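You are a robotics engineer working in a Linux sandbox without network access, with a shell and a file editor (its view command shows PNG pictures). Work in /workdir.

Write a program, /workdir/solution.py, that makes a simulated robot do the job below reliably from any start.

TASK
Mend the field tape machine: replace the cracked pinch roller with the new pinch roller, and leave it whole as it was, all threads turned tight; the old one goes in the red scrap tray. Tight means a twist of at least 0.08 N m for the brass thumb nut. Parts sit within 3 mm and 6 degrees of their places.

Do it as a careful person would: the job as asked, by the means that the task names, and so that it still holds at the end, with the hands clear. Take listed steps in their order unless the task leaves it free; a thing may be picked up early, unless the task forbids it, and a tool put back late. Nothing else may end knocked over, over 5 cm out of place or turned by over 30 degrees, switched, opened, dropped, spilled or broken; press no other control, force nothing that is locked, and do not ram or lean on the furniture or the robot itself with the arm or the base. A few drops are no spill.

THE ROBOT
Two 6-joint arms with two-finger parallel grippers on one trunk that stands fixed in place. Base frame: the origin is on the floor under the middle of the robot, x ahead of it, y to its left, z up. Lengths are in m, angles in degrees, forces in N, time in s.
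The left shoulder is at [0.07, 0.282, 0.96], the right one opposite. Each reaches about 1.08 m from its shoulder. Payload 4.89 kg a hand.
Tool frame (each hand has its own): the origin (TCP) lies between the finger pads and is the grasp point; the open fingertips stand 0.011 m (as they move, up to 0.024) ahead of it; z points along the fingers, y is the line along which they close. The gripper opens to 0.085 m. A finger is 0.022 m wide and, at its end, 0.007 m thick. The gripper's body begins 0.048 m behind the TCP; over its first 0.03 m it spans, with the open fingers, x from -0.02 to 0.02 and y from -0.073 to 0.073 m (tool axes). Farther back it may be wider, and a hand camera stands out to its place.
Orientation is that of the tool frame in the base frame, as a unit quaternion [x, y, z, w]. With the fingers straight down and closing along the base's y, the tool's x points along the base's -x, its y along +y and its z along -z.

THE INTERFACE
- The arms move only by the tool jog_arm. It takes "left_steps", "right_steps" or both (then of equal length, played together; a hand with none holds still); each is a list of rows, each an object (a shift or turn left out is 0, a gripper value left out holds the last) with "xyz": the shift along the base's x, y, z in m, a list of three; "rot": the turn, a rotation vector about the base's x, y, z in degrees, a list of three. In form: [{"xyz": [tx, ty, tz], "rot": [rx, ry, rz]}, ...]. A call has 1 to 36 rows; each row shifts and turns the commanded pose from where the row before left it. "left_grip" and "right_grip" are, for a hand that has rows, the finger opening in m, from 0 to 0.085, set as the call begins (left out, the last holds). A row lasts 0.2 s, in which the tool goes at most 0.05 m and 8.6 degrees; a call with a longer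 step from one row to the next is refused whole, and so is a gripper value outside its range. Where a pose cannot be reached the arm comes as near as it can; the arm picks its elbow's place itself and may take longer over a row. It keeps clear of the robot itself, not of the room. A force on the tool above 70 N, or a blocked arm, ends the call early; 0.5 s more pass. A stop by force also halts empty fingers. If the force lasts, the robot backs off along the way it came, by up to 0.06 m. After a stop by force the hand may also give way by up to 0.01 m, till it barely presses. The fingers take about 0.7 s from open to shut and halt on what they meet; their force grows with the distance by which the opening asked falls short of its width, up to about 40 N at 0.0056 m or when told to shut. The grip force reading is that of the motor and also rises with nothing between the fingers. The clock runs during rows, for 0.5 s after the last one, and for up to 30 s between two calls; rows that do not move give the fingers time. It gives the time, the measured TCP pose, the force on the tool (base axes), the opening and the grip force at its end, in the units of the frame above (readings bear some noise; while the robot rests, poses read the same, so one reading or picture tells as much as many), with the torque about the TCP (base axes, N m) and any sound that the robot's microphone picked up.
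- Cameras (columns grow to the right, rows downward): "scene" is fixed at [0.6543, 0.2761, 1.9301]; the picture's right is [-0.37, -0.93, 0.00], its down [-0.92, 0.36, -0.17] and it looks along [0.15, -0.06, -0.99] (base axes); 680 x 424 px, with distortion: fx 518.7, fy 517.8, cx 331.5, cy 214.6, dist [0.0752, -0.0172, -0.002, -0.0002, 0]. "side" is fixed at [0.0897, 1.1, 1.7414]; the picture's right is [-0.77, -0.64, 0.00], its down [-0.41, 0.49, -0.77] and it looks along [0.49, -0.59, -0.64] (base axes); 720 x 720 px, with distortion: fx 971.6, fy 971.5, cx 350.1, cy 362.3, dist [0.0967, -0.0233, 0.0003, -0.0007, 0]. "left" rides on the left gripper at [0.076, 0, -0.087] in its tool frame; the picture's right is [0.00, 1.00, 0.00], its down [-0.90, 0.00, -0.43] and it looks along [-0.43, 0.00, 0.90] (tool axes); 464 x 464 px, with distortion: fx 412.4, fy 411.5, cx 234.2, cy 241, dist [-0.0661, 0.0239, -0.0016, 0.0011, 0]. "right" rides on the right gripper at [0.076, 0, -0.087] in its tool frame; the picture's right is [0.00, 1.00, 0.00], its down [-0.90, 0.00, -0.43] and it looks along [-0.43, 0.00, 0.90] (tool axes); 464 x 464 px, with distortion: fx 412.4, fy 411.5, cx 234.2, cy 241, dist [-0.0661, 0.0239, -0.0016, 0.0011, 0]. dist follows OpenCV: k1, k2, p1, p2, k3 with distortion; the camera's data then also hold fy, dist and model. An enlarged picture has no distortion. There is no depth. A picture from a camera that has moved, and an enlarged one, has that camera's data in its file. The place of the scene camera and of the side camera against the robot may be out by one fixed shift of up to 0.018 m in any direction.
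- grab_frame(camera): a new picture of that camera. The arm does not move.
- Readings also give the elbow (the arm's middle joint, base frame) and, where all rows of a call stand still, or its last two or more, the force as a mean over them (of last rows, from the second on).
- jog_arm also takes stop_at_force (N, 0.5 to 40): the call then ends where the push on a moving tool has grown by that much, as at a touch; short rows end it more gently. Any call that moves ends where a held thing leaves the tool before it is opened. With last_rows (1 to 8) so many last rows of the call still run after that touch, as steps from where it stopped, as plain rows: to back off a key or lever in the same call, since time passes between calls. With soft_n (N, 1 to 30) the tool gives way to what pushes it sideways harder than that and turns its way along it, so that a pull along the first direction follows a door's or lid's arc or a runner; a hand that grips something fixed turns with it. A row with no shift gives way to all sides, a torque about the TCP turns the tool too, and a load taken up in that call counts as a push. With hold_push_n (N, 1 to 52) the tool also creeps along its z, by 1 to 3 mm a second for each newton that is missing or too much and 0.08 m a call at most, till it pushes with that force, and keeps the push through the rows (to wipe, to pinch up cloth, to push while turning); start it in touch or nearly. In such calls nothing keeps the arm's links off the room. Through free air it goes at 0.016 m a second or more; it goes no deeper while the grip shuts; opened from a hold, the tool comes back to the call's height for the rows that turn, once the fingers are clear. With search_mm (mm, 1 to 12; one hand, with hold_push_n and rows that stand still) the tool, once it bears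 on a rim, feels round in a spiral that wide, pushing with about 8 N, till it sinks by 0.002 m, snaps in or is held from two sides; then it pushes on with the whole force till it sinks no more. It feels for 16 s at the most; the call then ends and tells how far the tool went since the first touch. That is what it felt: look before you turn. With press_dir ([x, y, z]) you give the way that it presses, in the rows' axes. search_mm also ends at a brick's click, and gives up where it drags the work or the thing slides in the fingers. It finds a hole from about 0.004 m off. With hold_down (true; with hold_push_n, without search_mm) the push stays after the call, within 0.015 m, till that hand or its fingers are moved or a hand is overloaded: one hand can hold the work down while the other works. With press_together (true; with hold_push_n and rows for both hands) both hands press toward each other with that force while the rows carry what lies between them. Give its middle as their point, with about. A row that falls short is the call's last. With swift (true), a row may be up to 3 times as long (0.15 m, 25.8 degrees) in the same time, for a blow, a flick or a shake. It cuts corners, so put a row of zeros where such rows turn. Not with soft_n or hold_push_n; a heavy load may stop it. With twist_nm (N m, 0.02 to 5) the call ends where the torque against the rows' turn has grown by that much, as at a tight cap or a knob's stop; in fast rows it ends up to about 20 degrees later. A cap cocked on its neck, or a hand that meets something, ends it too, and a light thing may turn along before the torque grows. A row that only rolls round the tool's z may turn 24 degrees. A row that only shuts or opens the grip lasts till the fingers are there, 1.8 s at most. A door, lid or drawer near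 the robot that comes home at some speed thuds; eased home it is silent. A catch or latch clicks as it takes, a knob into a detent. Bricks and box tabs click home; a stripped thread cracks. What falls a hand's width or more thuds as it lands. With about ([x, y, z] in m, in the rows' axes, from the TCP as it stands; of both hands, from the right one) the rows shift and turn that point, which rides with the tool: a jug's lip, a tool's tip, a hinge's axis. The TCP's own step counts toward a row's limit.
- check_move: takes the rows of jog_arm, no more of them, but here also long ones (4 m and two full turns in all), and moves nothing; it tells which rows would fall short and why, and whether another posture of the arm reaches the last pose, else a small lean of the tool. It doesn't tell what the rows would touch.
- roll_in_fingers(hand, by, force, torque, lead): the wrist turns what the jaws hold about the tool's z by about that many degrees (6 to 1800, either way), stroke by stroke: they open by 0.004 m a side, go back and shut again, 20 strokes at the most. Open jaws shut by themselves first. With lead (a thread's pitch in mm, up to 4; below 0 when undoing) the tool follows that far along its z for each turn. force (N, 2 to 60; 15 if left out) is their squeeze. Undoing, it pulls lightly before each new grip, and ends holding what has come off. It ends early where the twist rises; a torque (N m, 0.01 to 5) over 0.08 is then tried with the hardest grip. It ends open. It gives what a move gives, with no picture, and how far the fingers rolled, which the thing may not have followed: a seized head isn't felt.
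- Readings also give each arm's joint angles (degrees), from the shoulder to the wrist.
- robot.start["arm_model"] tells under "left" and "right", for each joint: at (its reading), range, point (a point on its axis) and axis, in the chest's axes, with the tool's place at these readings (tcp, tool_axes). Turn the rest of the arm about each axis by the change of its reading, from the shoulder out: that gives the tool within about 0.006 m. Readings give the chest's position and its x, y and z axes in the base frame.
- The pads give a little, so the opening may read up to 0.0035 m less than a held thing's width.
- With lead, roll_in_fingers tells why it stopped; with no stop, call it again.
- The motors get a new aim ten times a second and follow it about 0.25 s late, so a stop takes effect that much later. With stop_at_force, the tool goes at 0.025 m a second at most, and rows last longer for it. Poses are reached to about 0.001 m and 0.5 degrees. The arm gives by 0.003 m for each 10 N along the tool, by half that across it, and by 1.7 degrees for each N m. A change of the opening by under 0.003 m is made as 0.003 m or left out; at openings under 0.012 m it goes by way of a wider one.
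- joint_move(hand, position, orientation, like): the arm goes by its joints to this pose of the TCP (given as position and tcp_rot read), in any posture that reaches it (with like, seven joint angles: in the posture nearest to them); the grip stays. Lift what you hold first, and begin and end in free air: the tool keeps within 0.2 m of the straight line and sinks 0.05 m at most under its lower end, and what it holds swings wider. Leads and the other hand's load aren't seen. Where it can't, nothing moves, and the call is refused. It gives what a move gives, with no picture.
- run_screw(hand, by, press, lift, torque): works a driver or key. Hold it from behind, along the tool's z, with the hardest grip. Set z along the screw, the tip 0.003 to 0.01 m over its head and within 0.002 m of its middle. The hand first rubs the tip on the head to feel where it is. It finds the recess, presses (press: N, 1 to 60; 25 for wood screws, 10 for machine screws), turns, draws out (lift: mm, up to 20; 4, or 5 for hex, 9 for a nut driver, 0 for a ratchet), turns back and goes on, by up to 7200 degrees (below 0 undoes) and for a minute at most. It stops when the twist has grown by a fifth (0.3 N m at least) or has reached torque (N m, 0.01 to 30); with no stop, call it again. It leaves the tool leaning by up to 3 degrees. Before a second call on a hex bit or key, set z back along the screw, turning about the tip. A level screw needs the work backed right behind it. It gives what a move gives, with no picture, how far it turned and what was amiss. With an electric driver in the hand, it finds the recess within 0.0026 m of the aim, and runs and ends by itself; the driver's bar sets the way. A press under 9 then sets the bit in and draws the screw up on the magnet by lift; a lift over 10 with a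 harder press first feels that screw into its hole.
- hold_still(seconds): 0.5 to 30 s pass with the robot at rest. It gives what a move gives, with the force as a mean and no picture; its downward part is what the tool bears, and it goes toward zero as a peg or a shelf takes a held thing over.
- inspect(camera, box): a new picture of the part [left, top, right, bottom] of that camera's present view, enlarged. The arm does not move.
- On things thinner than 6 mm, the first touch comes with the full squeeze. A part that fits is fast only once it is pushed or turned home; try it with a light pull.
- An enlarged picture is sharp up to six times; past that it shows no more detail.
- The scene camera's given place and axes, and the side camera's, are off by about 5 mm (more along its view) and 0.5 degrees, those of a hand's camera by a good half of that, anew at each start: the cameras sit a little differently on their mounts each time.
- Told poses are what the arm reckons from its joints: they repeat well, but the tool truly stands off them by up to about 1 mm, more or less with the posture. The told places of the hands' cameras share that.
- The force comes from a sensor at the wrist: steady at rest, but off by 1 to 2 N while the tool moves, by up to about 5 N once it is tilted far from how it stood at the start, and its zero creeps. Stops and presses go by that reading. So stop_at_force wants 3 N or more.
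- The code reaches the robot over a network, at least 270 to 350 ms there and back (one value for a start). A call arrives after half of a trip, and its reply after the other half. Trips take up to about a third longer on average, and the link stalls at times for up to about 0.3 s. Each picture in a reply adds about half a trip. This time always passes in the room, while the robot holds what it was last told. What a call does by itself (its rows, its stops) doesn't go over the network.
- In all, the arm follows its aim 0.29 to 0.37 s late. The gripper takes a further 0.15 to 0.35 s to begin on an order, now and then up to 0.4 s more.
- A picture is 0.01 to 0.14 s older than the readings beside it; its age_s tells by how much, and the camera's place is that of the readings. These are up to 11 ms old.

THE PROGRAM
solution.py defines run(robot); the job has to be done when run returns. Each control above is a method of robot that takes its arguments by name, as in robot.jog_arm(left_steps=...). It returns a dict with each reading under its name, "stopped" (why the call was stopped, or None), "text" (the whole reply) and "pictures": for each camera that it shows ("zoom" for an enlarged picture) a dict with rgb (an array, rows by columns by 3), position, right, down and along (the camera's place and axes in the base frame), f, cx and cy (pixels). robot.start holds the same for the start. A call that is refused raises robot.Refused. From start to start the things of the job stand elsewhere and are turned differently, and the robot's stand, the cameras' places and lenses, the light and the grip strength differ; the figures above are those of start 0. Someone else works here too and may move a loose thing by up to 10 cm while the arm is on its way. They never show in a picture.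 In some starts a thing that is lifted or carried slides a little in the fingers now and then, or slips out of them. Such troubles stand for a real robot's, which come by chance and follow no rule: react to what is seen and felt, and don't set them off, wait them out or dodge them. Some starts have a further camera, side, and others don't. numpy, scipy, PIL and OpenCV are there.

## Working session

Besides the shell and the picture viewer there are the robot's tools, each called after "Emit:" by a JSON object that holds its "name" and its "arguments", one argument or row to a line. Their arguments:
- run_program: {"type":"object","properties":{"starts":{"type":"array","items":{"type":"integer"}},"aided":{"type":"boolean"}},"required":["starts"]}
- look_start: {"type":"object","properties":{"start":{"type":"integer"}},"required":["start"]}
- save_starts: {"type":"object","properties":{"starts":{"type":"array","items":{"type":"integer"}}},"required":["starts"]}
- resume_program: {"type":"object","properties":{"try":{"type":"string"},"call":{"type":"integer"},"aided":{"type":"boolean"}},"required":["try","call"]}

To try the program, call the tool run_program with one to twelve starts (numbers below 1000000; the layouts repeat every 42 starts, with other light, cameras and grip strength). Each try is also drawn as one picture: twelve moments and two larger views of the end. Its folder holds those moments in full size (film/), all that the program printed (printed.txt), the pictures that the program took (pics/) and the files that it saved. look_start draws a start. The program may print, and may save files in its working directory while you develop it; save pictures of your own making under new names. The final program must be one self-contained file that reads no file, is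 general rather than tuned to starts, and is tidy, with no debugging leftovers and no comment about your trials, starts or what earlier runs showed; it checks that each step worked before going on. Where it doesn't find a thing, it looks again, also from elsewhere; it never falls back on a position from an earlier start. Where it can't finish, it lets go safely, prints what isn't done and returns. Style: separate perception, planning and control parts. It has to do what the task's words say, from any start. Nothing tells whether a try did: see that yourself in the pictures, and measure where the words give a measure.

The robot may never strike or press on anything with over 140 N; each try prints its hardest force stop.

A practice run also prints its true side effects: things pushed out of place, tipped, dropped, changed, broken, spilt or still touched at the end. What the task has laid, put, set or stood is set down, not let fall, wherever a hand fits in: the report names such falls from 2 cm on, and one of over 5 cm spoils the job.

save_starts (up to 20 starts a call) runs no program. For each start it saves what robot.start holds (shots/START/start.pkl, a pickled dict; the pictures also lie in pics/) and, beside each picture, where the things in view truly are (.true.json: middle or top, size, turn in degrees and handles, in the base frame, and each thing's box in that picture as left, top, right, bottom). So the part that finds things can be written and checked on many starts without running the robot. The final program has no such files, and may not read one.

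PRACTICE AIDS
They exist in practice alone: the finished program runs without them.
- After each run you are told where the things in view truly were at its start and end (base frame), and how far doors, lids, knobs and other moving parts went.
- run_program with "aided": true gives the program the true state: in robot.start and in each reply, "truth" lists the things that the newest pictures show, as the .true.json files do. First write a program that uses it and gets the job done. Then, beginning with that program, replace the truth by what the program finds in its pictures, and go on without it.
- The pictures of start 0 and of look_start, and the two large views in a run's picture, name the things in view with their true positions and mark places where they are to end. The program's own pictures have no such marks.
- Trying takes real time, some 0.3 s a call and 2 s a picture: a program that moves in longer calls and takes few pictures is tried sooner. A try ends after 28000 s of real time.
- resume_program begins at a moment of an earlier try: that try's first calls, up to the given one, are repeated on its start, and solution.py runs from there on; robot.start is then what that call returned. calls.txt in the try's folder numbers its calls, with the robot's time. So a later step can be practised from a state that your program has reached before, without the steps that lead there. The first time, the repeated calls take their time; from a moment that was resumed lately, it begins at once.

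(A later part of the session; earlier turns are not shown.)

View /workdir/pics/t.png

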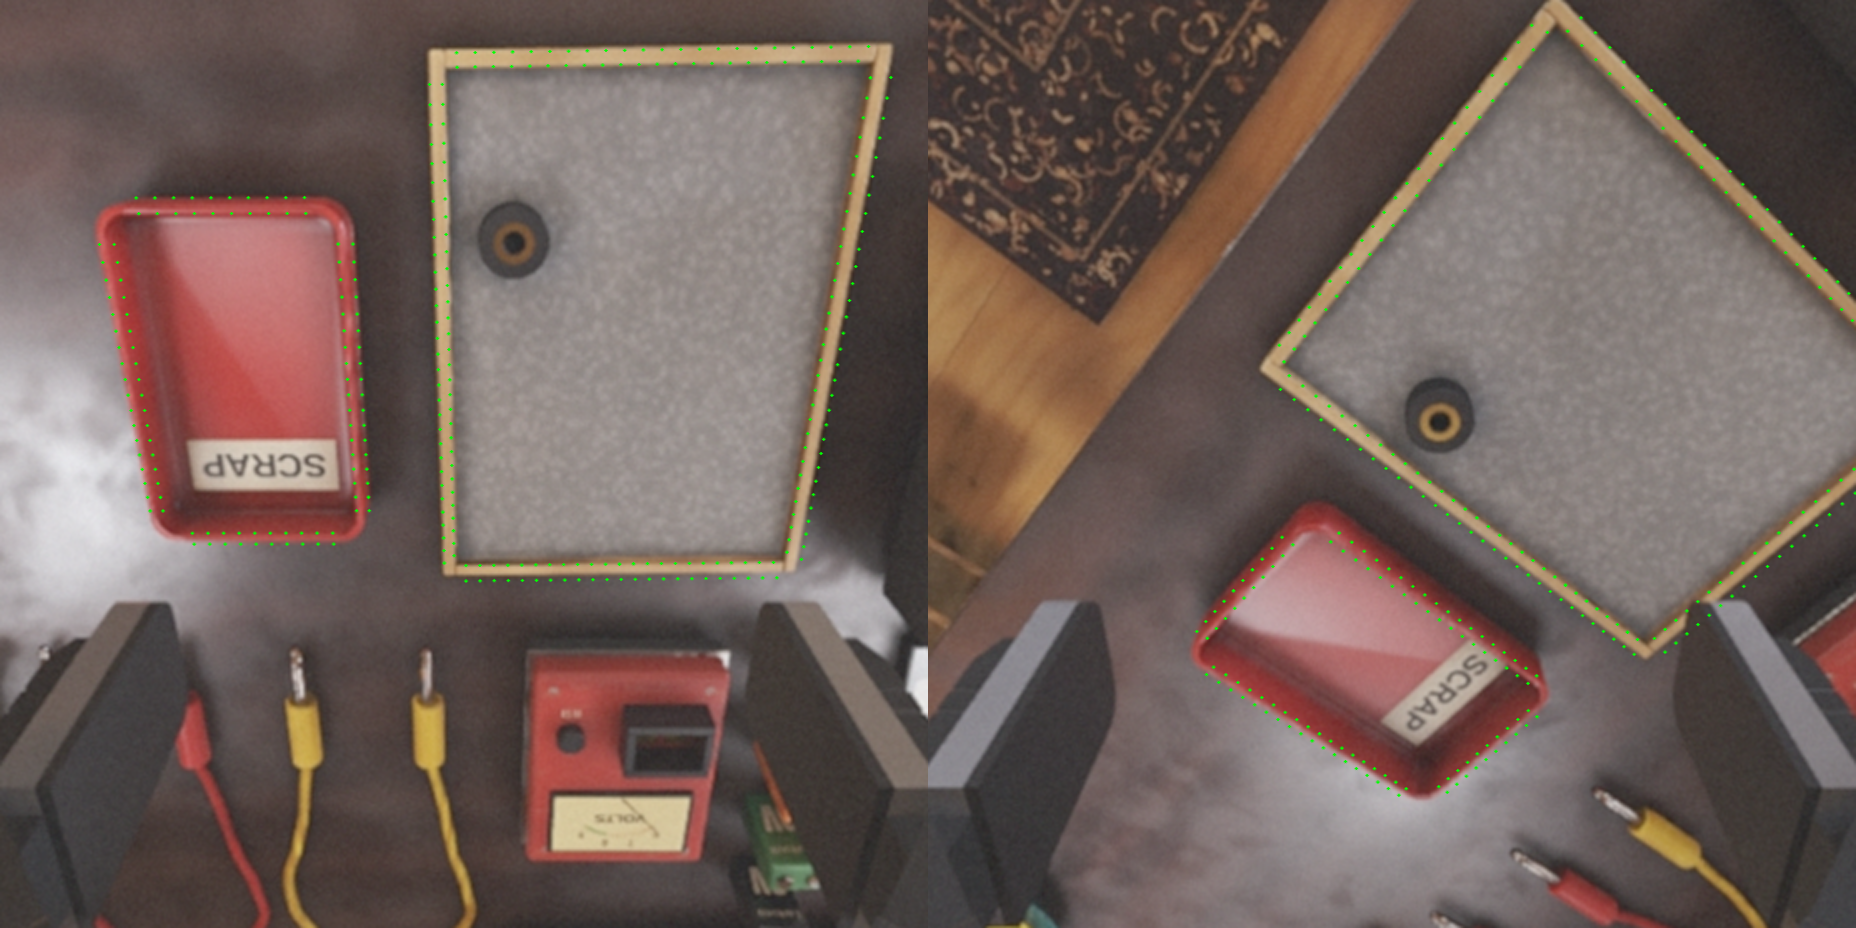

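```bash
cd /workdir; ls; wc -l src/* dev/*.py; cat src/a_head.py src/b_shapes.py
```

```text
dev
pics
runs
shots
solution.py
src
start0
   52 src/a_head.py
  155 src/b_shapes.py
  168 src/c_edges.py
  128 src/d_recognise.py
  279 src/e_plan.py
   69 dev/base.py
   36 dev/cam.py
   23 dev/e1.py
   28 dev/e2.py
   30 dev/e3.py
   33 dev/e4.py
   10 dev/e5.py
   35 dev/e6.py
   32 dev/e7.py
   21 dev/e8.py
   24 dev/kin.py
   16 dev/layouts.py
   12 dev/mont.py
  186 dev/proto.py
  150 dev/proto2.py
   21 dev/t1.py
   46 dev/t2.py
    5 dev/t3.py
   23 dev/t4.py
   24 dev/t5.py
   34 dev/t6.py
   34 dev/util.py
 1674 total
"""Replace the cracked pinch roller of the field tape machine with the new one.

The file has four parts: what is known of the shapes of things, perception, planning and control.
Lengths are in m, angles in degrees, forces in N.
"""
import collections
import itertools

import cv2
import numpy as np
from scipy.spatial.transform import Rotation

UP = np.array([0.0, 0.0, 1.0])


class Pose:
    """A rigid placement: position p and rotation matrix R."""

    def __init__(self, p=(0, 0, 0), R=None):
        self.p = np.array(p, float)
        self.R = np.eye(3) if R is None else np.array(R, float)

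    @staticmethod
    def level(p, yaw=0.0):
        return Pose(p, Rotation.from_euler("z", yaw, degrees=True).as_matrix())

    def __matmul__(self, other):
        return Pose(self.at(other.p), self.R @ other.R)

    def at(self, points):
        return np.asarray(points, float) @ self.R.T + self.p

    def inverse(self):
        return Pose(-self.p @ self.R, self.R.T)

    def shifted(self, shift):
        return Pose(self.p + shift, self.R)

    def nudged(self, step):
        """Shifted by step[:3] and turned by the rotation vector step[3:], in its own axes."""
        return self @ Pose(step[:3], Rotation.from_rotvec(step[3:], degrees=True).as_matrix())

    @property
    def yaw(self):
        return np.degrees(np.arctan2(self.R[1, 0], self.R[0, 0]))

    @property
    def lean(self):
        """The angle between its z axis and the vertical, whichever end is up."""
        return np.degrees(np.arccos(min(1.0, abs(self.R[2, 2]))))


# ======================================================================================
# The shapes of things
# ======================================================================================
# A shape is a function from the eye's place, in the thing's own frame, to its visible edges.
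# The machine's frame lies on the deck under the middle of the cover, with x toward the reels.

DESK = -0.075
SPINDLE = np.array([-0.0026, -0.0356, 0.0])
SPINDLE_TOP = 0.038
PLATE_TOP = 0.004
REEL_TOP = 0.0134
REELS = [(0.0916, 0.0745), (0.0916, -0.0745)]
POSTS = [(0.0038, 0.1184), (0.0038, -0.1184)]
COVER_SIZE = np.array([0.047, 0.150, 0.045])
THREAD_PITCH_MM = 1.0


def line(start, end, step=0.006):
    """Edge points along a line, as rows of position and direction."""
    start, end = np.array(start, float), np.array(end, float)
    length = np.linalg.norm(end - start)
    count = max(2, round(length / step))
    points = start + (end - start) * ((np.arange(count) + 0.5) / count)[:, None]
    return np.hstack([points, np.tile((end - start) / length, (count, 1))])


def arc(centre, radius, count, middle=0.0, half=np.pi):
    angles = middle + half * ((np.arange(count) + 0.5) / count * 2 - 1)
    cos, sin, zero = np.cos(angles), np.sin(angles), np.zeros(count)
    return np.hstack([np.column_stack([cos, sin, zero]) * radius + centre, np.column_stack([-sin, cos, zero])])


def rectangle(half_x, half_y, z, step=0.006, corner=0.002):
    x, y = half_x - corner, half_y - corner
    return np.vstack([line((s * half_x, -y, z), (s * half_x, y, z), step) for s in (1, -1)]
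                     + [line((-x, s * half_y, z), (x, s * half_y, z), step) for s in (1, -1)])


def rigid(*edges):
    edges = np.vstack(edges)
    return lambda eye: edges


DECK_EDGES = np.vstack(
    [line((-0.0293, -0.145, 0), (-0.0293, 0.145, 0)), line((0.1564, -0.03, 0), (0.1564, 0.03, 0))]
    + [line((-0.025, y, 0), (0.15, y, 0)) for y in (0.15, -0.15)]
    + [arc((x, y, REEL_TOP), 0.0646, 50, half=2.4) for x, y in REELS]
    + [arc((x, y, 0.016), 0.007, 10) for x, y in REELS]
    + [arc((x, y, 0.0138), 0.0095, 14) for x, y in POSTS])
STRIP_EDGES = rectangle(0.0112, 0.0655, COVER_SIZE[2], 0.003, 0.001)

DECK = rigid(DECK_EDGES)
CLOSED_MACHINE = rigid(DECK_EDGES, STRIP_EDGES[::2])


class Tray:
    """A tray; its frame lies on the desk under its middle, with x along its length."""

    def __init__(self, name, half, wall, floor, rim, corner, upright_walls):
        self.name, self.half, self.wall, self.floor, self.rim = name, np.array(half), wall, floor, rim
        self.corner, self.upright_walls = corner, upright_walls
        self.pose = None

    def shape(self, eye):
        edges = []
        for axis, side in itertools.product((0, 1), (1, -1)):
            outer, inner = self.half[axis], self.half[axis] - self.wall
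            toward = side * eye[axis]
            for offset, z in ((outer, 0.0 if self.upright_walls and toward > outer else self.rim),
                              (inner, self.floor if self.upright_walls and toward < inner else self.rim)):
                ends = [np.insert([s * (self.half[1 - axis] - self.corner), z], axis, side * offset) for s in (1, -1)]
                edges.append(line(*ends))
        return np.vstack(edges)

    def spots(self, margin, step=0.015):
        """Places on its floor that lie this far inside its walls."""
        xs, ys = (np.linspace(-h, h, 1 + round(2 * h / step)) for h in self.half - self.wall - margin)
        return self.pose.at([(x, y, self.floor) for x in xs for y in ys])

    def holds(self, point):
        return np.all(np.abs(self.pose.inverse().at(point)[:2]) < self.half - self.wall)


class Cover:
    """The head cover; its frame lies under its middle, with y along its length."""

    name = "head cover"
    width = COVER_SIZE[0]
    shape = staticmethod(rigid(STRIP_EDGES))

    def __init__(self):
        self.pose = None

    def outline(self):
        half_x, half_y = COVER_SIZE[:2] / 2
        return rectangle(half_x, half_y, 0.0, 0.008, 0.0)[:, :3]

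    def top(self):
        corners = itertools.product((-0.5, 0.5), (-0.5, 0.5), (1,))
        return self.pose.at(np.array(list(corners)) * COVER_SIZE)[:, 2].max()


class Ring:
    """A part that goes on the spindle; its frame lies at its middle, with z along its bore."""

    def __init__(self, name, radius, face, height, seat, gap, bush=None, brown=None):
        self.name, self.radius, self.face, self.height = name, radius, face, height
        self.seat = seat  # the height of its underside above the deck, on the spindle
        self.gap = gap  # how far the fingertips stay above its underside
        self.bush, self.brown = bush, brown
        self.width = 2 * radius
        self.pose = None

    def shape(self, eye):
        near = np.arctan2(eye[1], eye[0])
        top = np.array([0, 0, np.copysign(self.height / 2, eye[2])])
        inward = -top / abs(top[2])
        facing = (abs(eye[2]) - self.height / 2) / np.linalg.norm(eye)
        edges = [arc(-top - 0.0005 * inward, self.radius, 20, near, 1.3)]
        if facing > 0.25:
            edges += [arc(top, self.face, 12, near, 1.0), arc(top, 0.00425, 24),
                      arc(top + 0.0005 * inward, self.radius, 24, near + np.pi, 2.0),
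                      arc(top + 0.0008 * inward, 0.0034, 10, near + np.pi, 1.6)]
            edges += [arc(top, self.bush, 32)] if self.bush else []
        else:
            edges += [arc(top + 0.0005 * inward, self.radius, 20, near, 1.3)]
        if facing < 0.9:
            for side in (near + 1.45, near - 1.45):
                flank = self.radius * np.array([np.cos(side), np.sin(side), 0])
                edges.append(line(flank + 0.8 * top, flank - 0.8 * top, 0.0015))
        return np.vstack(edges)

    def outline(self):
        return np.vstack([arc((0, 0, s * self.height / 2), self.radius, 16)[:, :3] for s in (1, -1)])

    def rest_height(self, lean):
        """How high its middle stands above what it rests on."""
        return self.height / 2 * np.cos(np.radians(lean)) + self.radius * np.sin(np.radians(lean))

    def top(self):
        return self.pose.p[2] + self.rest_height(self.pose.lean)


def make_rings():
    return (Ring("brass thumb nut", 0.0094, 0.0091, 0.010, 0.029, 0.002),
            Ring("roller collar", 0.01052, 0.00997, 0.008, 0.021, 0.002),
            Ring("cracked pinch roller", 0.01252, 0.012, 0.014, 0.007, 0.003, bush=0.00705, brown=True),
            Ring("new pinch roller", 0.01252, 0.012, 0.014, 0.007, 0.003, bush=0.00705, brown=False))


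def make_trays():
    return (Tray("spare roller tray", (0.100, 0.075), 0.004, 0.006, 0.012, 0.006, True),
            Tray("red scrap tray", (0.066, 0.043), 0.005, 0.004, 0.024, 0.012, False))
```

```bash
cd /workdir; cat src/c_edges.py src/d_recognise.py
```

```text
# ======================================================================================
# Perception: edge models matched to pictures
# ======================================================================================

class Mount:
    """Where a camera sits on what carries it; calibration corrects it."""

    def __init__(self, picture, carrier=Pose()):
        axes = np.column_stack([picture["right"], picture["down"], picture["along"]])
        self.pose = carrier.inverse() @ Pose(picture["position"], Rotation.from_matrix(axes).as_matrix())


class View:
    """A picture, freed of distortion, and the place from which it was taken."""

    def __init__(self, picture, mount, carrier=Pose()):
        self.mount, self.carrier = mount, carrier
        self.focal = np.array([picture["f"], picture.get("fy", picture["f"])], float)
        self.centre = np.array([picture["cx"], picture["cy"]], float)
        self.rgb = np.asarray(picture["rgb"], np.float32)
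        if picture.get("dist") is not None:
            matrix = np.array([[self.focal[0], 0, self.centre[0]], [0, self.focal[1], self.centre[1]], [0, 0, 1]])
            maps = cv2.initUndistortRectifyMap(matrix, np.array(picture["dist"], float), None, matrix,
                                               self.rgb.shape[1::-1], cv2.CV_32FC1)
            self.rgb = cv2.remap(self.rgb, *maps, cv2.INTER_CUBIC, borderMode=cv2.BORDER_REPLICATE)
        self.tone = np.log(np.maximum(self.rgb, 0) + 25)
        self._fields = {}

    @property
    def camera(self):
        return self.carrier @ self.mount.pose

    def project(self, points, camera=None):
        local = (camera or self.camera).inverse().at(points)
        return local[..., :2] / np.maximum(local[..., 2:], 1e-3) * self.focal + self.centre

    def shows(self, points, margin=3):
        uv = self.project(points)
        return np.all((uv > margin) & (uv < np.array(self.rgb.shape[1::-1]) - 1 - margin), axis=-1)

    def pixel_size(self, point):
        return np.linalg.norm(point - self.camera.p) / self.focal[0]

    def edge_field(self, blur):
        """Per pixel, how surely an edge runs there, as a vector at twice the angle of its normal."""
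        blur = max(0.7, round(blur * 2) / 2)
        if blur not in self._fields:
            smooth = cv2.GaussianBlur(self.tone, (0, 0), blur)
            gx, gy = (cv2.Sobel(smooth, cv2.CV_32F, i, 1 - i) for i in (1, 0))
            xx, yy, xy = (gx * gx).sum(2), (gy * gy).sum(2), (gx * gy).sum(2)
            floor = 4 * np.median(xx + yy) + 1e-4
            self._fields[blur] = np.dstack([xx - yy, 2 * xy]) / (xx + yy + floor)[..., None]
        return self._fields[blur]

    def trace(self, shape, pose):
        """The shape's visible edge points in its own frame, their pixels, and their normals in the picture."""
        edges = shape(pose.inverse().at(self.camera.p))
        uv = self.project(pose.at(edges[:, :3]))
        along = self.project(pose.at(edges[:, :3] + 1e-4 * edges[:, 3:])) - uv
        along /= np.linalg.norm(along, axis=1, keepdims=True) + 1e-9
        return edges[:, :3], uv, along[:, ::-1] * [1, -1]


def sample(image, uv):
    uv = np.ascontiguousarray(uv, np.float32)
    return cv2.remap(image, uv, None, cv2.INTER_LINEAR, borderMode=cv2.BORDER_CONSTANT)


def agreement(view, shape, pose, shifts, grain):
    """How well the picture's edges follow the shape (-1 to 1), for each shift of the pose."""
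    points, _, normals = view.trace(shape, pose)
    wanted = np.column_stack([normals[:, 0] ** 2 - normals[:, 1] ** 2, 2 * normals.prod(1)]).astype(np.float32)
    field = view.edge_field(0.5 * grain / view.pixel_size(pose.p))
    camera = view.camera
    local = camera.inverse().at(pose.at(points)).astype(np.float32)
    focal, centre = view.focal.astype(np.float32), view.centre.astype(np.float32)
    scores = []
    for start in range(0, len(shifts), 4000):
        moved = local + (shifts[start:start + 4000] @ camera.R).astype(np.float32)[:, None]
        uv = moved[..., :2] / np.maximum(moved[..., 2:], 1e-3) * focal + centre
        scores.append(sample(field, uv).reshape(len(uv), -1) @ wanted.ravel() / len(points))
    return np.concatenate(scores)


def lattice(span, step):
    """Level shifts that cover +-span (one figure, or one each for x and y)."""
    xs, ys = (np.arange(-round(s / step), round(s / step) + 1) * step for s in np.broadcast_to(span, 2))
    return np.array([(x, y, 0.0) for x in xs for y in ys])


def vote(views, shape, poses, shifts, grain):
    """The best of all these poses under all these shifts, as (score, pose)."""
    best = (-1.0, poses[0])
    for pose in poses:
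        scores = np.mean([agreement(view, shape, pose, shifts, grain) for view in views], axis=0)
        if scores.max() > best[0]:
            best = (float(scores.max()), pose.shifted(shifts[scores.argmax()]))
    return best


def turned(pose, yaws):
    return [Pose(pose.p, Pose.level((0, 0, 0), yaw).R @ pose.R) for yaw in yaws]


def nearest_edges(view, shape, pose, reach):
    """For the shape's edge points, where the picture's edge truly runs within reach of them."""
    points, uv, normals = view.trace(shape, pose)
    span = max(2.0, reach / view.pixel_size(pose.p))
    keep = view.shows(pose.at(points), span + 4)
    points, uv, normals = points[keep], uv[keep], normals[keep]
    if not len(points):
        return points, uv, normals, np.zeros(0)
    offsets = np.arange(-np.ceil(span) - 1.5, np.ceil(span) + 1.6, 0.5)
    across = uv[:, None] + offsets[:, None] * normals[:, None]
    tangents = (normals[:, ::-1] * [1, -1])[:, None]
    profile = np.mean([sample(view.rgb, across + k * tangents) for k in range(-2, 3)], axis=0)
    profile = cv2.GaussianBlur(profile, (9, 1), 1.4, borderType=cv2.BORDER_REPLICATE)
    slope, offsets = np.linalg.norm(profile[:, 2:] - profile[:, :-2], axis=2), offsets[1:-1]
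    middle = slope[:, 1:-1]
    peaks = (middle >= slope[:, :-2]) & (middle > slope[:, 2:])
    index = np.argmax(peaks * np.sqrt(middle) * np.exp(-(offsets[1:-1] / span) ** 2), axis=1) + 1
    before, top, after = (slope[np.arange(len(slope)), index + k] for k in (-1, 0, 1))
    found = offsets[index] + 0.25 * np.clip((after - before) / (2 * top - before - after + 1e-6), -1, 1)
    weights = peaks.any(1) * top ** 2 / (top ** 2 + 25)
    return points, uv + found[:, None] * normals, normals, weights


def fit(views, shape, pose, slack, reaches, mount_slack=(0,) * 6):
    """The pose that lays the shape's edges on those of the pictures.

    slack says how far the pose may be out in each of its own six directions. With mount_slack the
    camera's mount is corrected too, in the axes of the hand that took all the pictures.
    """
    mount, mount_before = views[0].mount, views[0].mount.pose
    scale = np.concatenate([slack, mount_slack]).astype(float)
    free = np.flatnonzero(scale)
    state = np.zeros(12)

    def unpack(values):
        step = values * scale
        turn = Rotation.from_rotvec(step[9:], degrees=True).as_matrix()
        return pose.nudged(step[:6]), Pose(mount_before.p + step[6:9], turn @ mount_before.R)

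    def misfit(values, matches):
        placed, mount.pose = unpack(values)
        return np.concatenate([((view.project(placed.at(points)) - uv) * normals).sum(1)
                               for view, (points, uv, normals, _) in zip(views, matches)])

    for reach in reaches:
        placed, mount.pose = unpack(state)
        matches = [nearest_edges(view, shape, placed, reach) for view in views]
        trust = np.concatenate([m[3] * 60 / max(len(m[3]), 60) for m in matches])
        width = np.concatenate([np.full(len(m[3]), max(0.6, 0.25 * reach / view.pixel_size(placed.p)))
                                for view, m in zip(views, matches)])
        for _ in range(5):
            error = misfit(state, matches)
            slopes = np.column_stack([(misfit(state + 1e-3 * np.eye(12)[i], matches) - error) / 1e-3 for i in free])
            weights = trust / (1 + (error / width) ** 2)
            normal = slopes.T @ (slopes * weights[:, None]) + np.eye(len(free))
            state[free] -= np.linalg.solve(normal, slopes.T @ (weights * error) + state[free])
    placed, mount.pose = unpack(state)
    return placed


def quality(view, shape, pose):
    return float(agreement(view, shape, pose, np.zeros((1, 3)), 2 * view.pixel_size(pose.p))[0])


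# ======================================================================================
# Perception: recognising the things of the job
# ======================================================================================

MOUNT_SLACK = (0.003, 0.003, 0.003, 0.3, 0.3, 0.3)
LEVEL_SLACK = (0.005, 0.005, 0, 0, 0, 1.0)


def spot_machine(view, middle, span):
    """The closed machine in an overview, as (score, pose)."""
    return vote([view], CLOSED_MACHINE, turned(Pose(middle), range(-30, 31, 3)), lattice(span, 0.006), 0.007)


def match_machine(view, guess):
    """The closed machine in a hand camera's picture, as (score, pose)."""
    poses = [pose.shifted(UP * dz) for pose in turned(guess, range(-4, 5, 2)) for dz in np.arange(-3, 4) * 0.01]
    _, pose = vote([view], CLOSED_MACHINE, poses, lattice(0.054, 0.003), 0.004)
    pose = fit([view], CLOSED_MACHINE, pose, (0.005, 0.005, 0.01, 0, 0, 2), (0.005, 0.003, 0.002, 0.001))
    return quality(view, CLOSED_MACHINE, pose), pose


def match_tray(view, tray, guess, span, yaws):
    """A tray in a hand camera's picture, as (score, pose)."""
    _, pose = vote([view], tray.shape, turned(guess, yaws), lattice(span, 0.004), 0.005)
    score, pose = vote([view], tray.shape, turned(pose, np.arange(-3, 3.1, 0.5)), lattice(0.005, 0.001), 0.002)
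    return score, fit([view], tray.shape, pose, LEVEL_SLACK, (0.002, 0.0015))


def calibrate(views, shape, pose):
    """Correct the camera's mount from pictures of one thing, of known height, at several turns of the hand.

    Returns the worst picture's score and the thing's pose.
    """
    pose = fit(views[:1], shape, pose, LEVEL_SLACK, (0.004, 0.002, 0.001), MOUNT_SLACK)
    marks = []
    for view in views:
        _, seen = vote([view], shape, [pose], lattice(0.014, 0.001), 0.002)
        marks.append(fit([view], shape, seen, LEVEL_SLACK, (0.002, 0.001)).p)
    spin = [np.hstack([np.eye(2), -view.carrier.R[:2, :2]]) for view in views]
    solution = np.linalg.lstsq(np.vstack(spin), np.array(marks)[:, :2].ravel(), rcond=None)[0]
    views[0].mount.pose = views[0].mount.pose.shifted(np.append(solution[2:], 0))
    pose = Pose(np.append(solution[:2], pose.p[2]), pose.R)
    pose = fit(views, shape, pose, LEVEL_SLACK, (0.002, 0.0015, 0.001, 0.001), MOUNT_SLACK)
    return min(quality(view, shape, pose) for view in views), pose


def looks_right(view, ring, pose):
    """The two rollers differ by colour: the cracked one is brown, the new one black."""
    if ring.brown is None:
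        return True
    disc = lattice(0.9 * ring.radius, 0.001)
    disc = disc[np.linalg.norm(disc, axis=1) < 0.9 * ring.radius]
    red, _, blue = sample(view.rgb, view.project(pose.p + disc @ view.camera.R.T)[None])[0].T
    return (np.median((red - blue) / (red + blue + 10)) > 0.22) == ring.brown


def match_part(view, part, guess, span, grain):
    """A ring or the cover near the guess, however it leans, as (score, pose)."""
    _, straight = vote([view], part.shape, [guess], lattice(span, 0.8 * grain), grain)
    ray = (straight.p - view.camera.p) / np.linalg.norm(straight.p - view.camera.p)
    shifts = np.vstack([lattice(3 * grain, 0.6 * grain) + ray * depth for depth in (-0.003, 0, 0.003)])
    leaning = straight
    for step in (16, 8, 4):
        poses = [leaning.nudged((0, 0, 0, a, b, 0)) for a, b in itertools.product((0, -step, step), repeat=2)]
        _, leaning = vote([view], part.shape, poses, shifts, grain)
    fits = [fit([view], part.shape, pose, (0.003, 0.003, 0.003, 5, 5, 3), np.array([1.2, 0.8, 0.6, 0.5]) * grain)
            for pose in (straight, leaning)]
    scores = [quality(view, part.shape, pose) for pose in fits]
    best = int(scores[1] > scores[0] + 0.03)
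    return scores[best], fits[best]


def settle_ring(view, ring, pose, floor):
    """The pose made exact where the ring plainly lies flat, or stands on edge, on a floor of known height."""
    lean = 0 if pose.lean < 45 else 90
    height = floor + ring.rest_height(lean)
    if abs(pose.lean - lean) > 5 or abs(pose.p[2] - height) > 0.0025:
        return pose
    ray = pose.p - view.camera.p
    heading = np.degrees(np.arctan2(pose.R[1, 2], pose.R[0, 2]))
    exact = Pose(pose.p + ray * (height - pose.p[2]) / ray[2],
                 Rotation.from_euler("ZY", [heading, lean], degrees=True).as_matrix())
    slack = (0, 0.001, 0.001, 2, 0, 0) if lean else (0.001, 0.001, 0, 0, 0, 0)
    return fit([view], ring.shape, exact, slack, (0.0005, 0.0004))


def match_on_spindle(view, ring, foot):
    """A ring on the spindle that stands at foot, at whatever height, as (score, pose)."""
    lifts = np.arange(-0.001, SPINDLE_TOP - ring.seat, 0.0004)
    shifts = np.vstack([lattice(0.0004, 0.0004) + UP * lift for lift in lifts])
    _, pose = vote([view], ring.shape, [Pose(foot + UP * (ring.seat + ring.height / 2))], shifts, 0.0006)
    pose = fit([view], ring.shape, pose, (0.0003, 0.0003, 0.001, 2, 2, 0), (0.0006, 0.0004, 0.0004))
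    return quality(view, ring.shape, pose), pose


def spot_ring(view, ring, ground, count):
    """The likeliest places of a ring, flat or on edge, as poses; ground(xy) gives the height of what it may lie on."""
    grain, tile = 0.0013, 0.04
    attitudes = [(0, 0)] + [(heading, 90) for heading in range(0, 180, 15)]
    found = []
    for middle in view.camera.p + lattice(0.4, tile):
        points = middle + lattice(tile / 2, grain)
        points[:, 2] = ground(points[:, :2])
        points = points[view.shows(points, 10)]
        if not len(points):
            continue
        for heading, lean in attitudes:
            middle = np.median(points, axis=0)
            pose = Pose(middle + UP * ring.rest_height(lean),
                        Rotation.from_euler("ZY", [heading, lean], degrees=True).as_matrix())
            score, pose = vote([view], ring.shape, [pose], points - middle, grain)
            found.append((score - 0.1 * (lean > 0), pose))
    chosen = []
    for _, pose in sorted(found, key=lambda item: -item[0]):
        if all(np.linalg.norm(view.project(pose.p) - view.project(other.p)) * view.pixel_size(pose.p) > 0.012
               for other in chosen):
            chosen.append(pose)
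            if len(chosen) == count:
                break
    return chosen


def spot_cover(view, cover, middle, floors):
    """The likeliest pose of the upright cover around the middle, on one of these heights."""
    poses = [pose for z in floors for pose in turned(Pose(np.append(middle[:2], z)), range(0, 180, 3))]
    return vote([view], cover.shape, poses, lattice(0.14, 0.004), 0.005)[1]
```

```bash
cd /workdir; cat src/e_plan.py
```

```text
# ======================================================================================
# Planning
# ======================================================================================

class Stance(collections.namedtuple("Stance", "p yaw tilt")):
    """A place of the tool. It points down, is turned by yaw, and tilted about its closing line, tip first."""

    @property
    def pose(self):
        return Pose(self.p, Rotation.from_euler("ZY", [self.yaw, 180 - self.tilt], degrees=True).as_matrix())

    @staticmethod
    def of(pose, near_yaw=0.0):
        yaw = np.degrees(np.arctan2(-pose.R[0, 1], pose.R[1, 1]))
        tilt = np.degrees(np.arctan2(-pose.R[2, 0], -pose.R[2, 2]))
        return Stance(pose.p, near_yaw + wrap(yaw - near_yaw), tilt)

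    def raised(self, height):
        return self._replace(p=self.p + UP * height)


# A place to bring a ring to: points that it may stand on, best first, and the hands that may bring it.
Place = collections.namedtuple("Place", "name spots hands max_tilt", defaults=(("left", "right"), 40))
Grasp = collections.namedtuple("Grasp", "hand stance opening")

HOVER = 0.03
FINGER_ROOM = 0.011


def wrap(angle, period=360):
    return (angle + period / 2) % period - period / 2


def fingertip(opening):
    """How far the fingertips stand ahead of the TCP."""
    return np.sqrt(0.0575 ** 2 - (opening / 2 - 0.0055) ** 2) - 0.033


def hand_points(opening):
    """Points on the outside of the fingers, the gripper's body and its camera, in the tool's frame."""
    points = []
    for back, thick, wide in ((0, 0.008, 0.011), (0.008, 0.010, 0.011), (0.016, 0.013, 0.011),
                              (0.028, 0.018, 0.011), (0.040, 0.026, 0.014), (0.057, 0.032, 0.020)):
        points += [(x, side * (opening / 2 + y), fingertip(opening) - back) for side in (1, -1)
                   for x in np.linspace(-wide, wide, 5) for y in (0, thick / 2, thick)]
    for z, wide in ((-0.048, 0.02), (-0.078, 0.04), (-0.13, 0.045), (-0.2, 0.045)):
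        points += itertools.product((-wide, 0, wide), np.linspace(-0.07, 0.07, 7), (z,))
    points += itertools.product((0.055, 0.078, 0.1), (-0.024, 0, 0.024), (-0.072, -0.11))
    return np.array(points)


class Reach:
    """Which stances an arm can take without straightening its elbow or running out of wrist."""

    def __init__(self, model, chest):
        points, axes = np.array(model["point"]), np.array(model["axis"])
        self.base = points[0] + chest
        self.offset = (points[6] - points[0]) @ axes[1]
        links = np.array([points[3] - points[1], points[4] - points[3]])
        self.length = np.linalg.norm(np.cross(links, axes[1]), axis=1).sum()
        wrist = points[5] + axes[5] * ((points[6] - points[5]) @ axes[5])
        self.wrist_link = np.linalg.norm(wrist - points[5])
        self.hand_link = np.linalg.norm(np.array(model["tcp"]) - wrist)

    def stretch(self, stance):
        """The share of the arm's length that the stance takes up."""
        along = stance.pose.R[:, 2]
        wrist = stance.p - self.hand_link * along - self.base
        heading = np.arctan2(wrist[1], wrist[0]) - np.arcsin(self.offset / np.hypot(*wrist[:2]))
        if abs(stance.yaw - np.degrees(heading)) > 160:
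            return np.inf
        across = np.array([-np.sin(heading), np.cos(heading), 0])
        outward = np.cross(along, across)
        forearm_end = wrist - self.wrist_link * outward / np.linalg.norm(outward)
        return np.linalg.norm(np.cross(forearm_end, across)) / self.length

    def allows(self, stance, rise=0.0):
        return self.stretch(stance.raised(rise)) < 0.984


class Solids:
    """Upright prisms with rounded rectangles for footprints: (pose, half x, half y, rounding, top)."""

    def __init__(self, prisms):
        self.middles = np.array([prism[0].p[:2] for prism in prisms])
        yaws = np.radians([prism[0].yaw for prism in prisms])
        self.cos, self.sin = np.cos(yaws), np.sin(yaws)
        self.half_x, self.half_y, self.rounding, self.tops = np.array([prism[1:] for prism in prisms]).T

    def beside(self, points):
        """The level distance from each point to each prism, below zero inside it."""
        x, y = points[..., :1] - self.middles[:, 0], points[..., 1:2] - self.middles[:, 1]
        dx, dy = np.abs(x * self.cos + y * self.sin) - self.half_x, np.abs(y * self.cos - x * self.sin) - self.half_y
        return np.hypot(np.maximum(dx, 0), np.maximum(dy, 0)) + np.minimum(np.maximum(dx, dy), 0) - self.rounding

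    def height(self, points, margin=0.0):
        return np.where(self.beside(points) < margin, self.tops, 0.0).max(axis=-1)

    def gaps(self, points):
        """The distance from the nearest of the points to each prism."""
        return np.maximum(self.beside(points), points[:, 2:] - self.tops).min(axis=0)


class Bench:
    """What is known of where things are."""

    # Middle, half sizes, rounding and top of the machine's parts and of the desk, in the machine's frame.
    FIXED = ([((0.409, 0), 0.5, 1.5, 0, DESK), ((0.0635, 0), 0.093, 0.15, 0, 0), ((0.064, 0), 0.03, 0.158, 0, -0.015),
              ((-0.035, 0), 0.007, 0.045, 0, -0.025), ((0, 0), 0.020, 0.072, 0, PLATE_TOP),
              ((-0.0026, -0.051), 0.004, 0.016, 0, 0.007), ((0.0105, 0.038), 0.0065, 0.026, 0, 0.02),
              ((0.0139, -0.0356), 0, 0, 0.0025, 0.025)]
             + [(xy, 0, 0, 0.0646, REEL_TOP) for xy in REELS] + [(xy, 0, 0, 0.007, 0.016) for xy in REELS]
             + [(xy, 0, 0, 0.0095, 0.014) for xy in POSTS])
    # The hands keep above the other people's things behind the work and to its left.
    KEEP_OUT = [((0.475, 0), 0.3, 1.5, 0, -0.02), ((0.2, 0.68), 0.27, 0.5, 0, 0.195)]

    def __init__(self):
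        self.machine = None
        self.spindle = None
        self.cover = Cover()
        self.nut, self.collar, self.old, self.new = self.rings = make_rings()
        self.spare, self.scrap = self.trays = make_trays()

    def solids(self, without=None, spindle=True, keep_out=True):
        rows = self.FIXED + self.KEEP_OUT * keep_out + [(SPINDLE[:2], 0, 0, 0.003, SPINDLE_TOP)] * spindle
        prisms = [(self.machine @ Pose((*xy, 0)), *size, self.machine.p[2] + top) for xy, *size, top in rows]
        for tray in self.trays:
            if tray.pose is not None:
                (x, y), wall, base = tray.half, tray.wall / 2, tray.pose.p[2]
                prisms.append((tray.pose, x, y, 0, base + tray.floor))
                for side in (1, -1):
                    prisms.append((tray.pose @ Pose((side * (x - wall), 0, 0)), wall, y, 0, base + tray.rim))
                    prisms.append((tray.pose @ Pose((0, side * (y - wall), 0)), x, wall, 0, base + tray.rim))
        if self.cover is not without and self.cover.pose is not None:
            prisms.append((self.cover.pose, *COVER_SIZE[:2] / 2, 0, self.cover.top()))
        for ring in self.rings:
            if ring is not without and ring.pose is not None:
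                prisms.append((Pose(ring.pose.p), 0, 0, ring.radius, ring.top()))
        return Solids(prisms)

    def on_spindle(self, ring):
        return np.linalg.norm((ring.pose.p - self.spindle)[:2]) < 0.003 and ring.pose.lean < 20

    def seated(self, ring):
        return Pose(self.spindle + UP * (ring.seat + ring.height / 2))

    def above_seat(self, ring):
        return ring.pose.p[2] - self.seated(ring).p[2]


def crowding(gaps):
    """The cost of coming near to things; infinite where they would be touched."""
    return np.inf if gaps.min() < 0.0008 else 600 * np.maximum(0.005 - gaps, 0).sum()


def grasp_options(bench, reaches, ring):
    """Ways to take a ring across its diameter, best first."""
    solids = bench.solids(ring, spindle=not bench.on_spindle(ring))
    lean, axis = ring.pose.lean, ring.pose.R[:, 2]
    if lean < 8 or bench.on_spindle(ring):
        yaws = bench.machine.yaw + np.arange(-90, 91, 15)
    else:
        yaws = wrap(np.degrees(np.arctan2(axis[1], axis[0])), 180) + np.array([0, -180, 180])
    underside = ring.pose.p[2] - ring.rest_height(lean)
    outlines = {room: np.vstack([hand_points(ring.width + room), hand_points(ring.width)[:30]])
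                for room in (FINGER_ROOM, 0.007)}
    options = []
    for yaw, tilt, shallow in itertools.product(yaws, range(-35, 41, 5), (0, 0.002, 0.0045)):
        offset = 0.011 * np.sin(np.radians(tilt))
        low_corner = (0.011 - abs(offset)) * abs(np.sin(np.radians(tilt)))
        tip_z = max(underside + ring.gap + low_corner, ring.pose.p[2] - 0.005) + shallow
        if tip_z > (ring.top() - 0.0035 if lean < 45 else ring.pose.p[2] - 0.002):
            continue
        turn = Stance(np.zeros(3), yaw, tilt).pose
        stance = Stance(np.append(ring.pose.p[:2], tip_z) - turn.at((offset, 0, fingertip(ring.width))), yaw, tilt)
        hands = [hand for hand, reach in reaches.items() if reach.allows(stance, HOVER) and tilt_suits(hand, tilt)]
        for room, points in outlines.items() if hands else ():
            cost = (crowding(solids.gaps(turn.at(points) + stance.p)) + abs(tilt) / 5 + 1000 * shallow
                    + abs(yaw - bench.machine.yaw) / 40 + 500 * (FINGER_ROOM - room))
            if cost < np.inf:
                options += [(cost, Grasp(hand, stance, ring.width + room)) for hand in hands]
    return [grasp for _, grasp in sorted(options, key=lambda option: option[0])]


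def tilt_suits(hand, tilt):
    """Tilted far, the left wrist would come low over the machine."""
    return abs(tilt) <= (30 if hand == "left" else 40)


def level_tilt(held):
    """The tool's tilt at which a ring so held lies flat."""
    return wrap(np.degrees(np.arctan2(held.R[0, 2], held.R[2, 2])), 180)


def plan_setdown(bench, reach, hand, ring, held, place, max_lean=0):
    """The stance in which a ring so held just stands on the place, or None.

    Up to max_lean it may lean there: let go, it then tips over flat or stays on its edge.
    """
    level = level_tilt(held)
    tilts = [level] if not max_lean else sorted(range(-40, 41, 5), key=lambda tilt: abs(wrap(tilt - level, 180)))
    tilts = [tilt for tilt in tilts if abs(tilt) <= place.max_tilt and tilt_suits(hand, tilt)
             and abs(wrap(tilt - level, 180)) <= max_lean and not 40 < abs(wrap(tilt - level, 180)) < 87]
    if hand not in place.hands or not tilts:
        return None
    solids = bench.solids(ring, spindle=place.name != "spindle")
    fingers = hand_points(ring.width + FINGER_ROOM)
    points = np.vstack([fingers, held.at(ring.outline())])
    for spot, tilt, turn in itertools.product(place.spots, tilts, (0, -30, 30, -60, 60, -90, 90)):
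        stance = Stance(np.zeros(3), bench.machine.yaw + turn, tilt)
        pose = stance.pose
        stance = stance._replace(p=spot - np.append(pose.at(held.p)[:2], pose.at(points)[:, 2].min()))
        if reach.allows(stance, HOVER):
            if solids.gaps(pose.at(points) + stance.p + UP * 0.003).min() > 0.002:
                return stance
    return None


def plan_delivery(bench, reaches, ring, places):
    """A grasp from which the ring can go to the first possible one of the places, or None."""
    options = grasp_options(bench, reaches, ring)
    for max_lean, place in deliveries(places):
        if max_lean and ring.pose.lean < 8:
            continue
        tried = set()
        for grasp in options:
            held = grasp.stance.pose.inverse() @ ring.pose
            key = grasp.hand, round(level_tilt(held))
            if key not in tried and plan_setdown(bench, reaches[grasp.hand], grasp.hand, ring, held, place, max_lean):
                return grasp
            tried.add(key)
    return None


def deliveries(places):
    """The places in turn for a level ring; then the last of them, a roomy one, for a ring that can't be held level."""
    return [(0, place) for place in places] + [(max_lean, places[-1]) for max_lean in (30, 40, 90)]


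def plan_lookout(reach, target, yaw):
    """A stance for looking down on the bench from about this place, tilted or drawn back as the reach demands."""
    inward = np.append((reach.base - target)[:2], 0)
    for back, tilt in itertools.product((0, 0.02, 0.04), (0, 5, 10)):
        stance = Stance(target + back * inward / np.linalg.norm(inward), yaw, tilt)
        if reach.allows(stance):
            return stance
    return None


def plan_path(solids, points, start, goal, pace):
    """Stances from start to goal, lifted where the points that ride with the tool have to clear something."""
    distance = np.linalg.norm(goal.p - start.p)
    turn = np.hypot(goal.yaw - start.yaw, goal.tilt - start.tilt)
    count = int(max(1, np.ceil(distance / 0.01), np.ceil(turn / 4)))
    line_up = [between(start, goal, share) for share in np.linspace(0, 1, count + 1)]
    lifts = []
    for stance in line_up:
        placed = stance.pose.at(points)
        lifts.append(max(0.0, (solids.height(placed, 0.01) + 0.009 - placed[:, 2]).max()))
    steps = np.arange(count + 1)
    lifts = (np.array(lifts) - 0.012 * np.maximum(np.abs(steps[:, None] - steps) - 1, 0)).max(axis=1)
    path = [stance.raised(lift) for stance, lift in zip(line_up, lifts)]
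    return paced([start] + path[:1], min(pace, 0.008)) + path[:1] + paced(path, pace)


def between(start, goal, share):
    return Stance(*(a + (b - a) * share for a, b in zip(start, goal)))


def paced(path, pace):
    """The path cut into rows that shift by pace, or turn by 7.5 degrees, at the most."""
    costs = [max(np.linalg.norm(b.p - a.p) / pace, np.hypot(b.yaw - a.yaw, b.tilt - a.tilt) / 7.5, 1e-6)
             for a, b in zip(path, path[1:])]
    clock = np.concatenate([[0], np.cumsum(costs)])
    marks = np.interp(np.linspace(0, clock[-1], int(np.ceil(clock[-1])) + 1)[1:], clock, np.arange(len(path)))
    legs = np.minimum(marks.astype(int), len(path) - 2)
    return [between(path[leg], path[leg + 1], mark - leg) for leg, mark in zip(legs, marks)]
```

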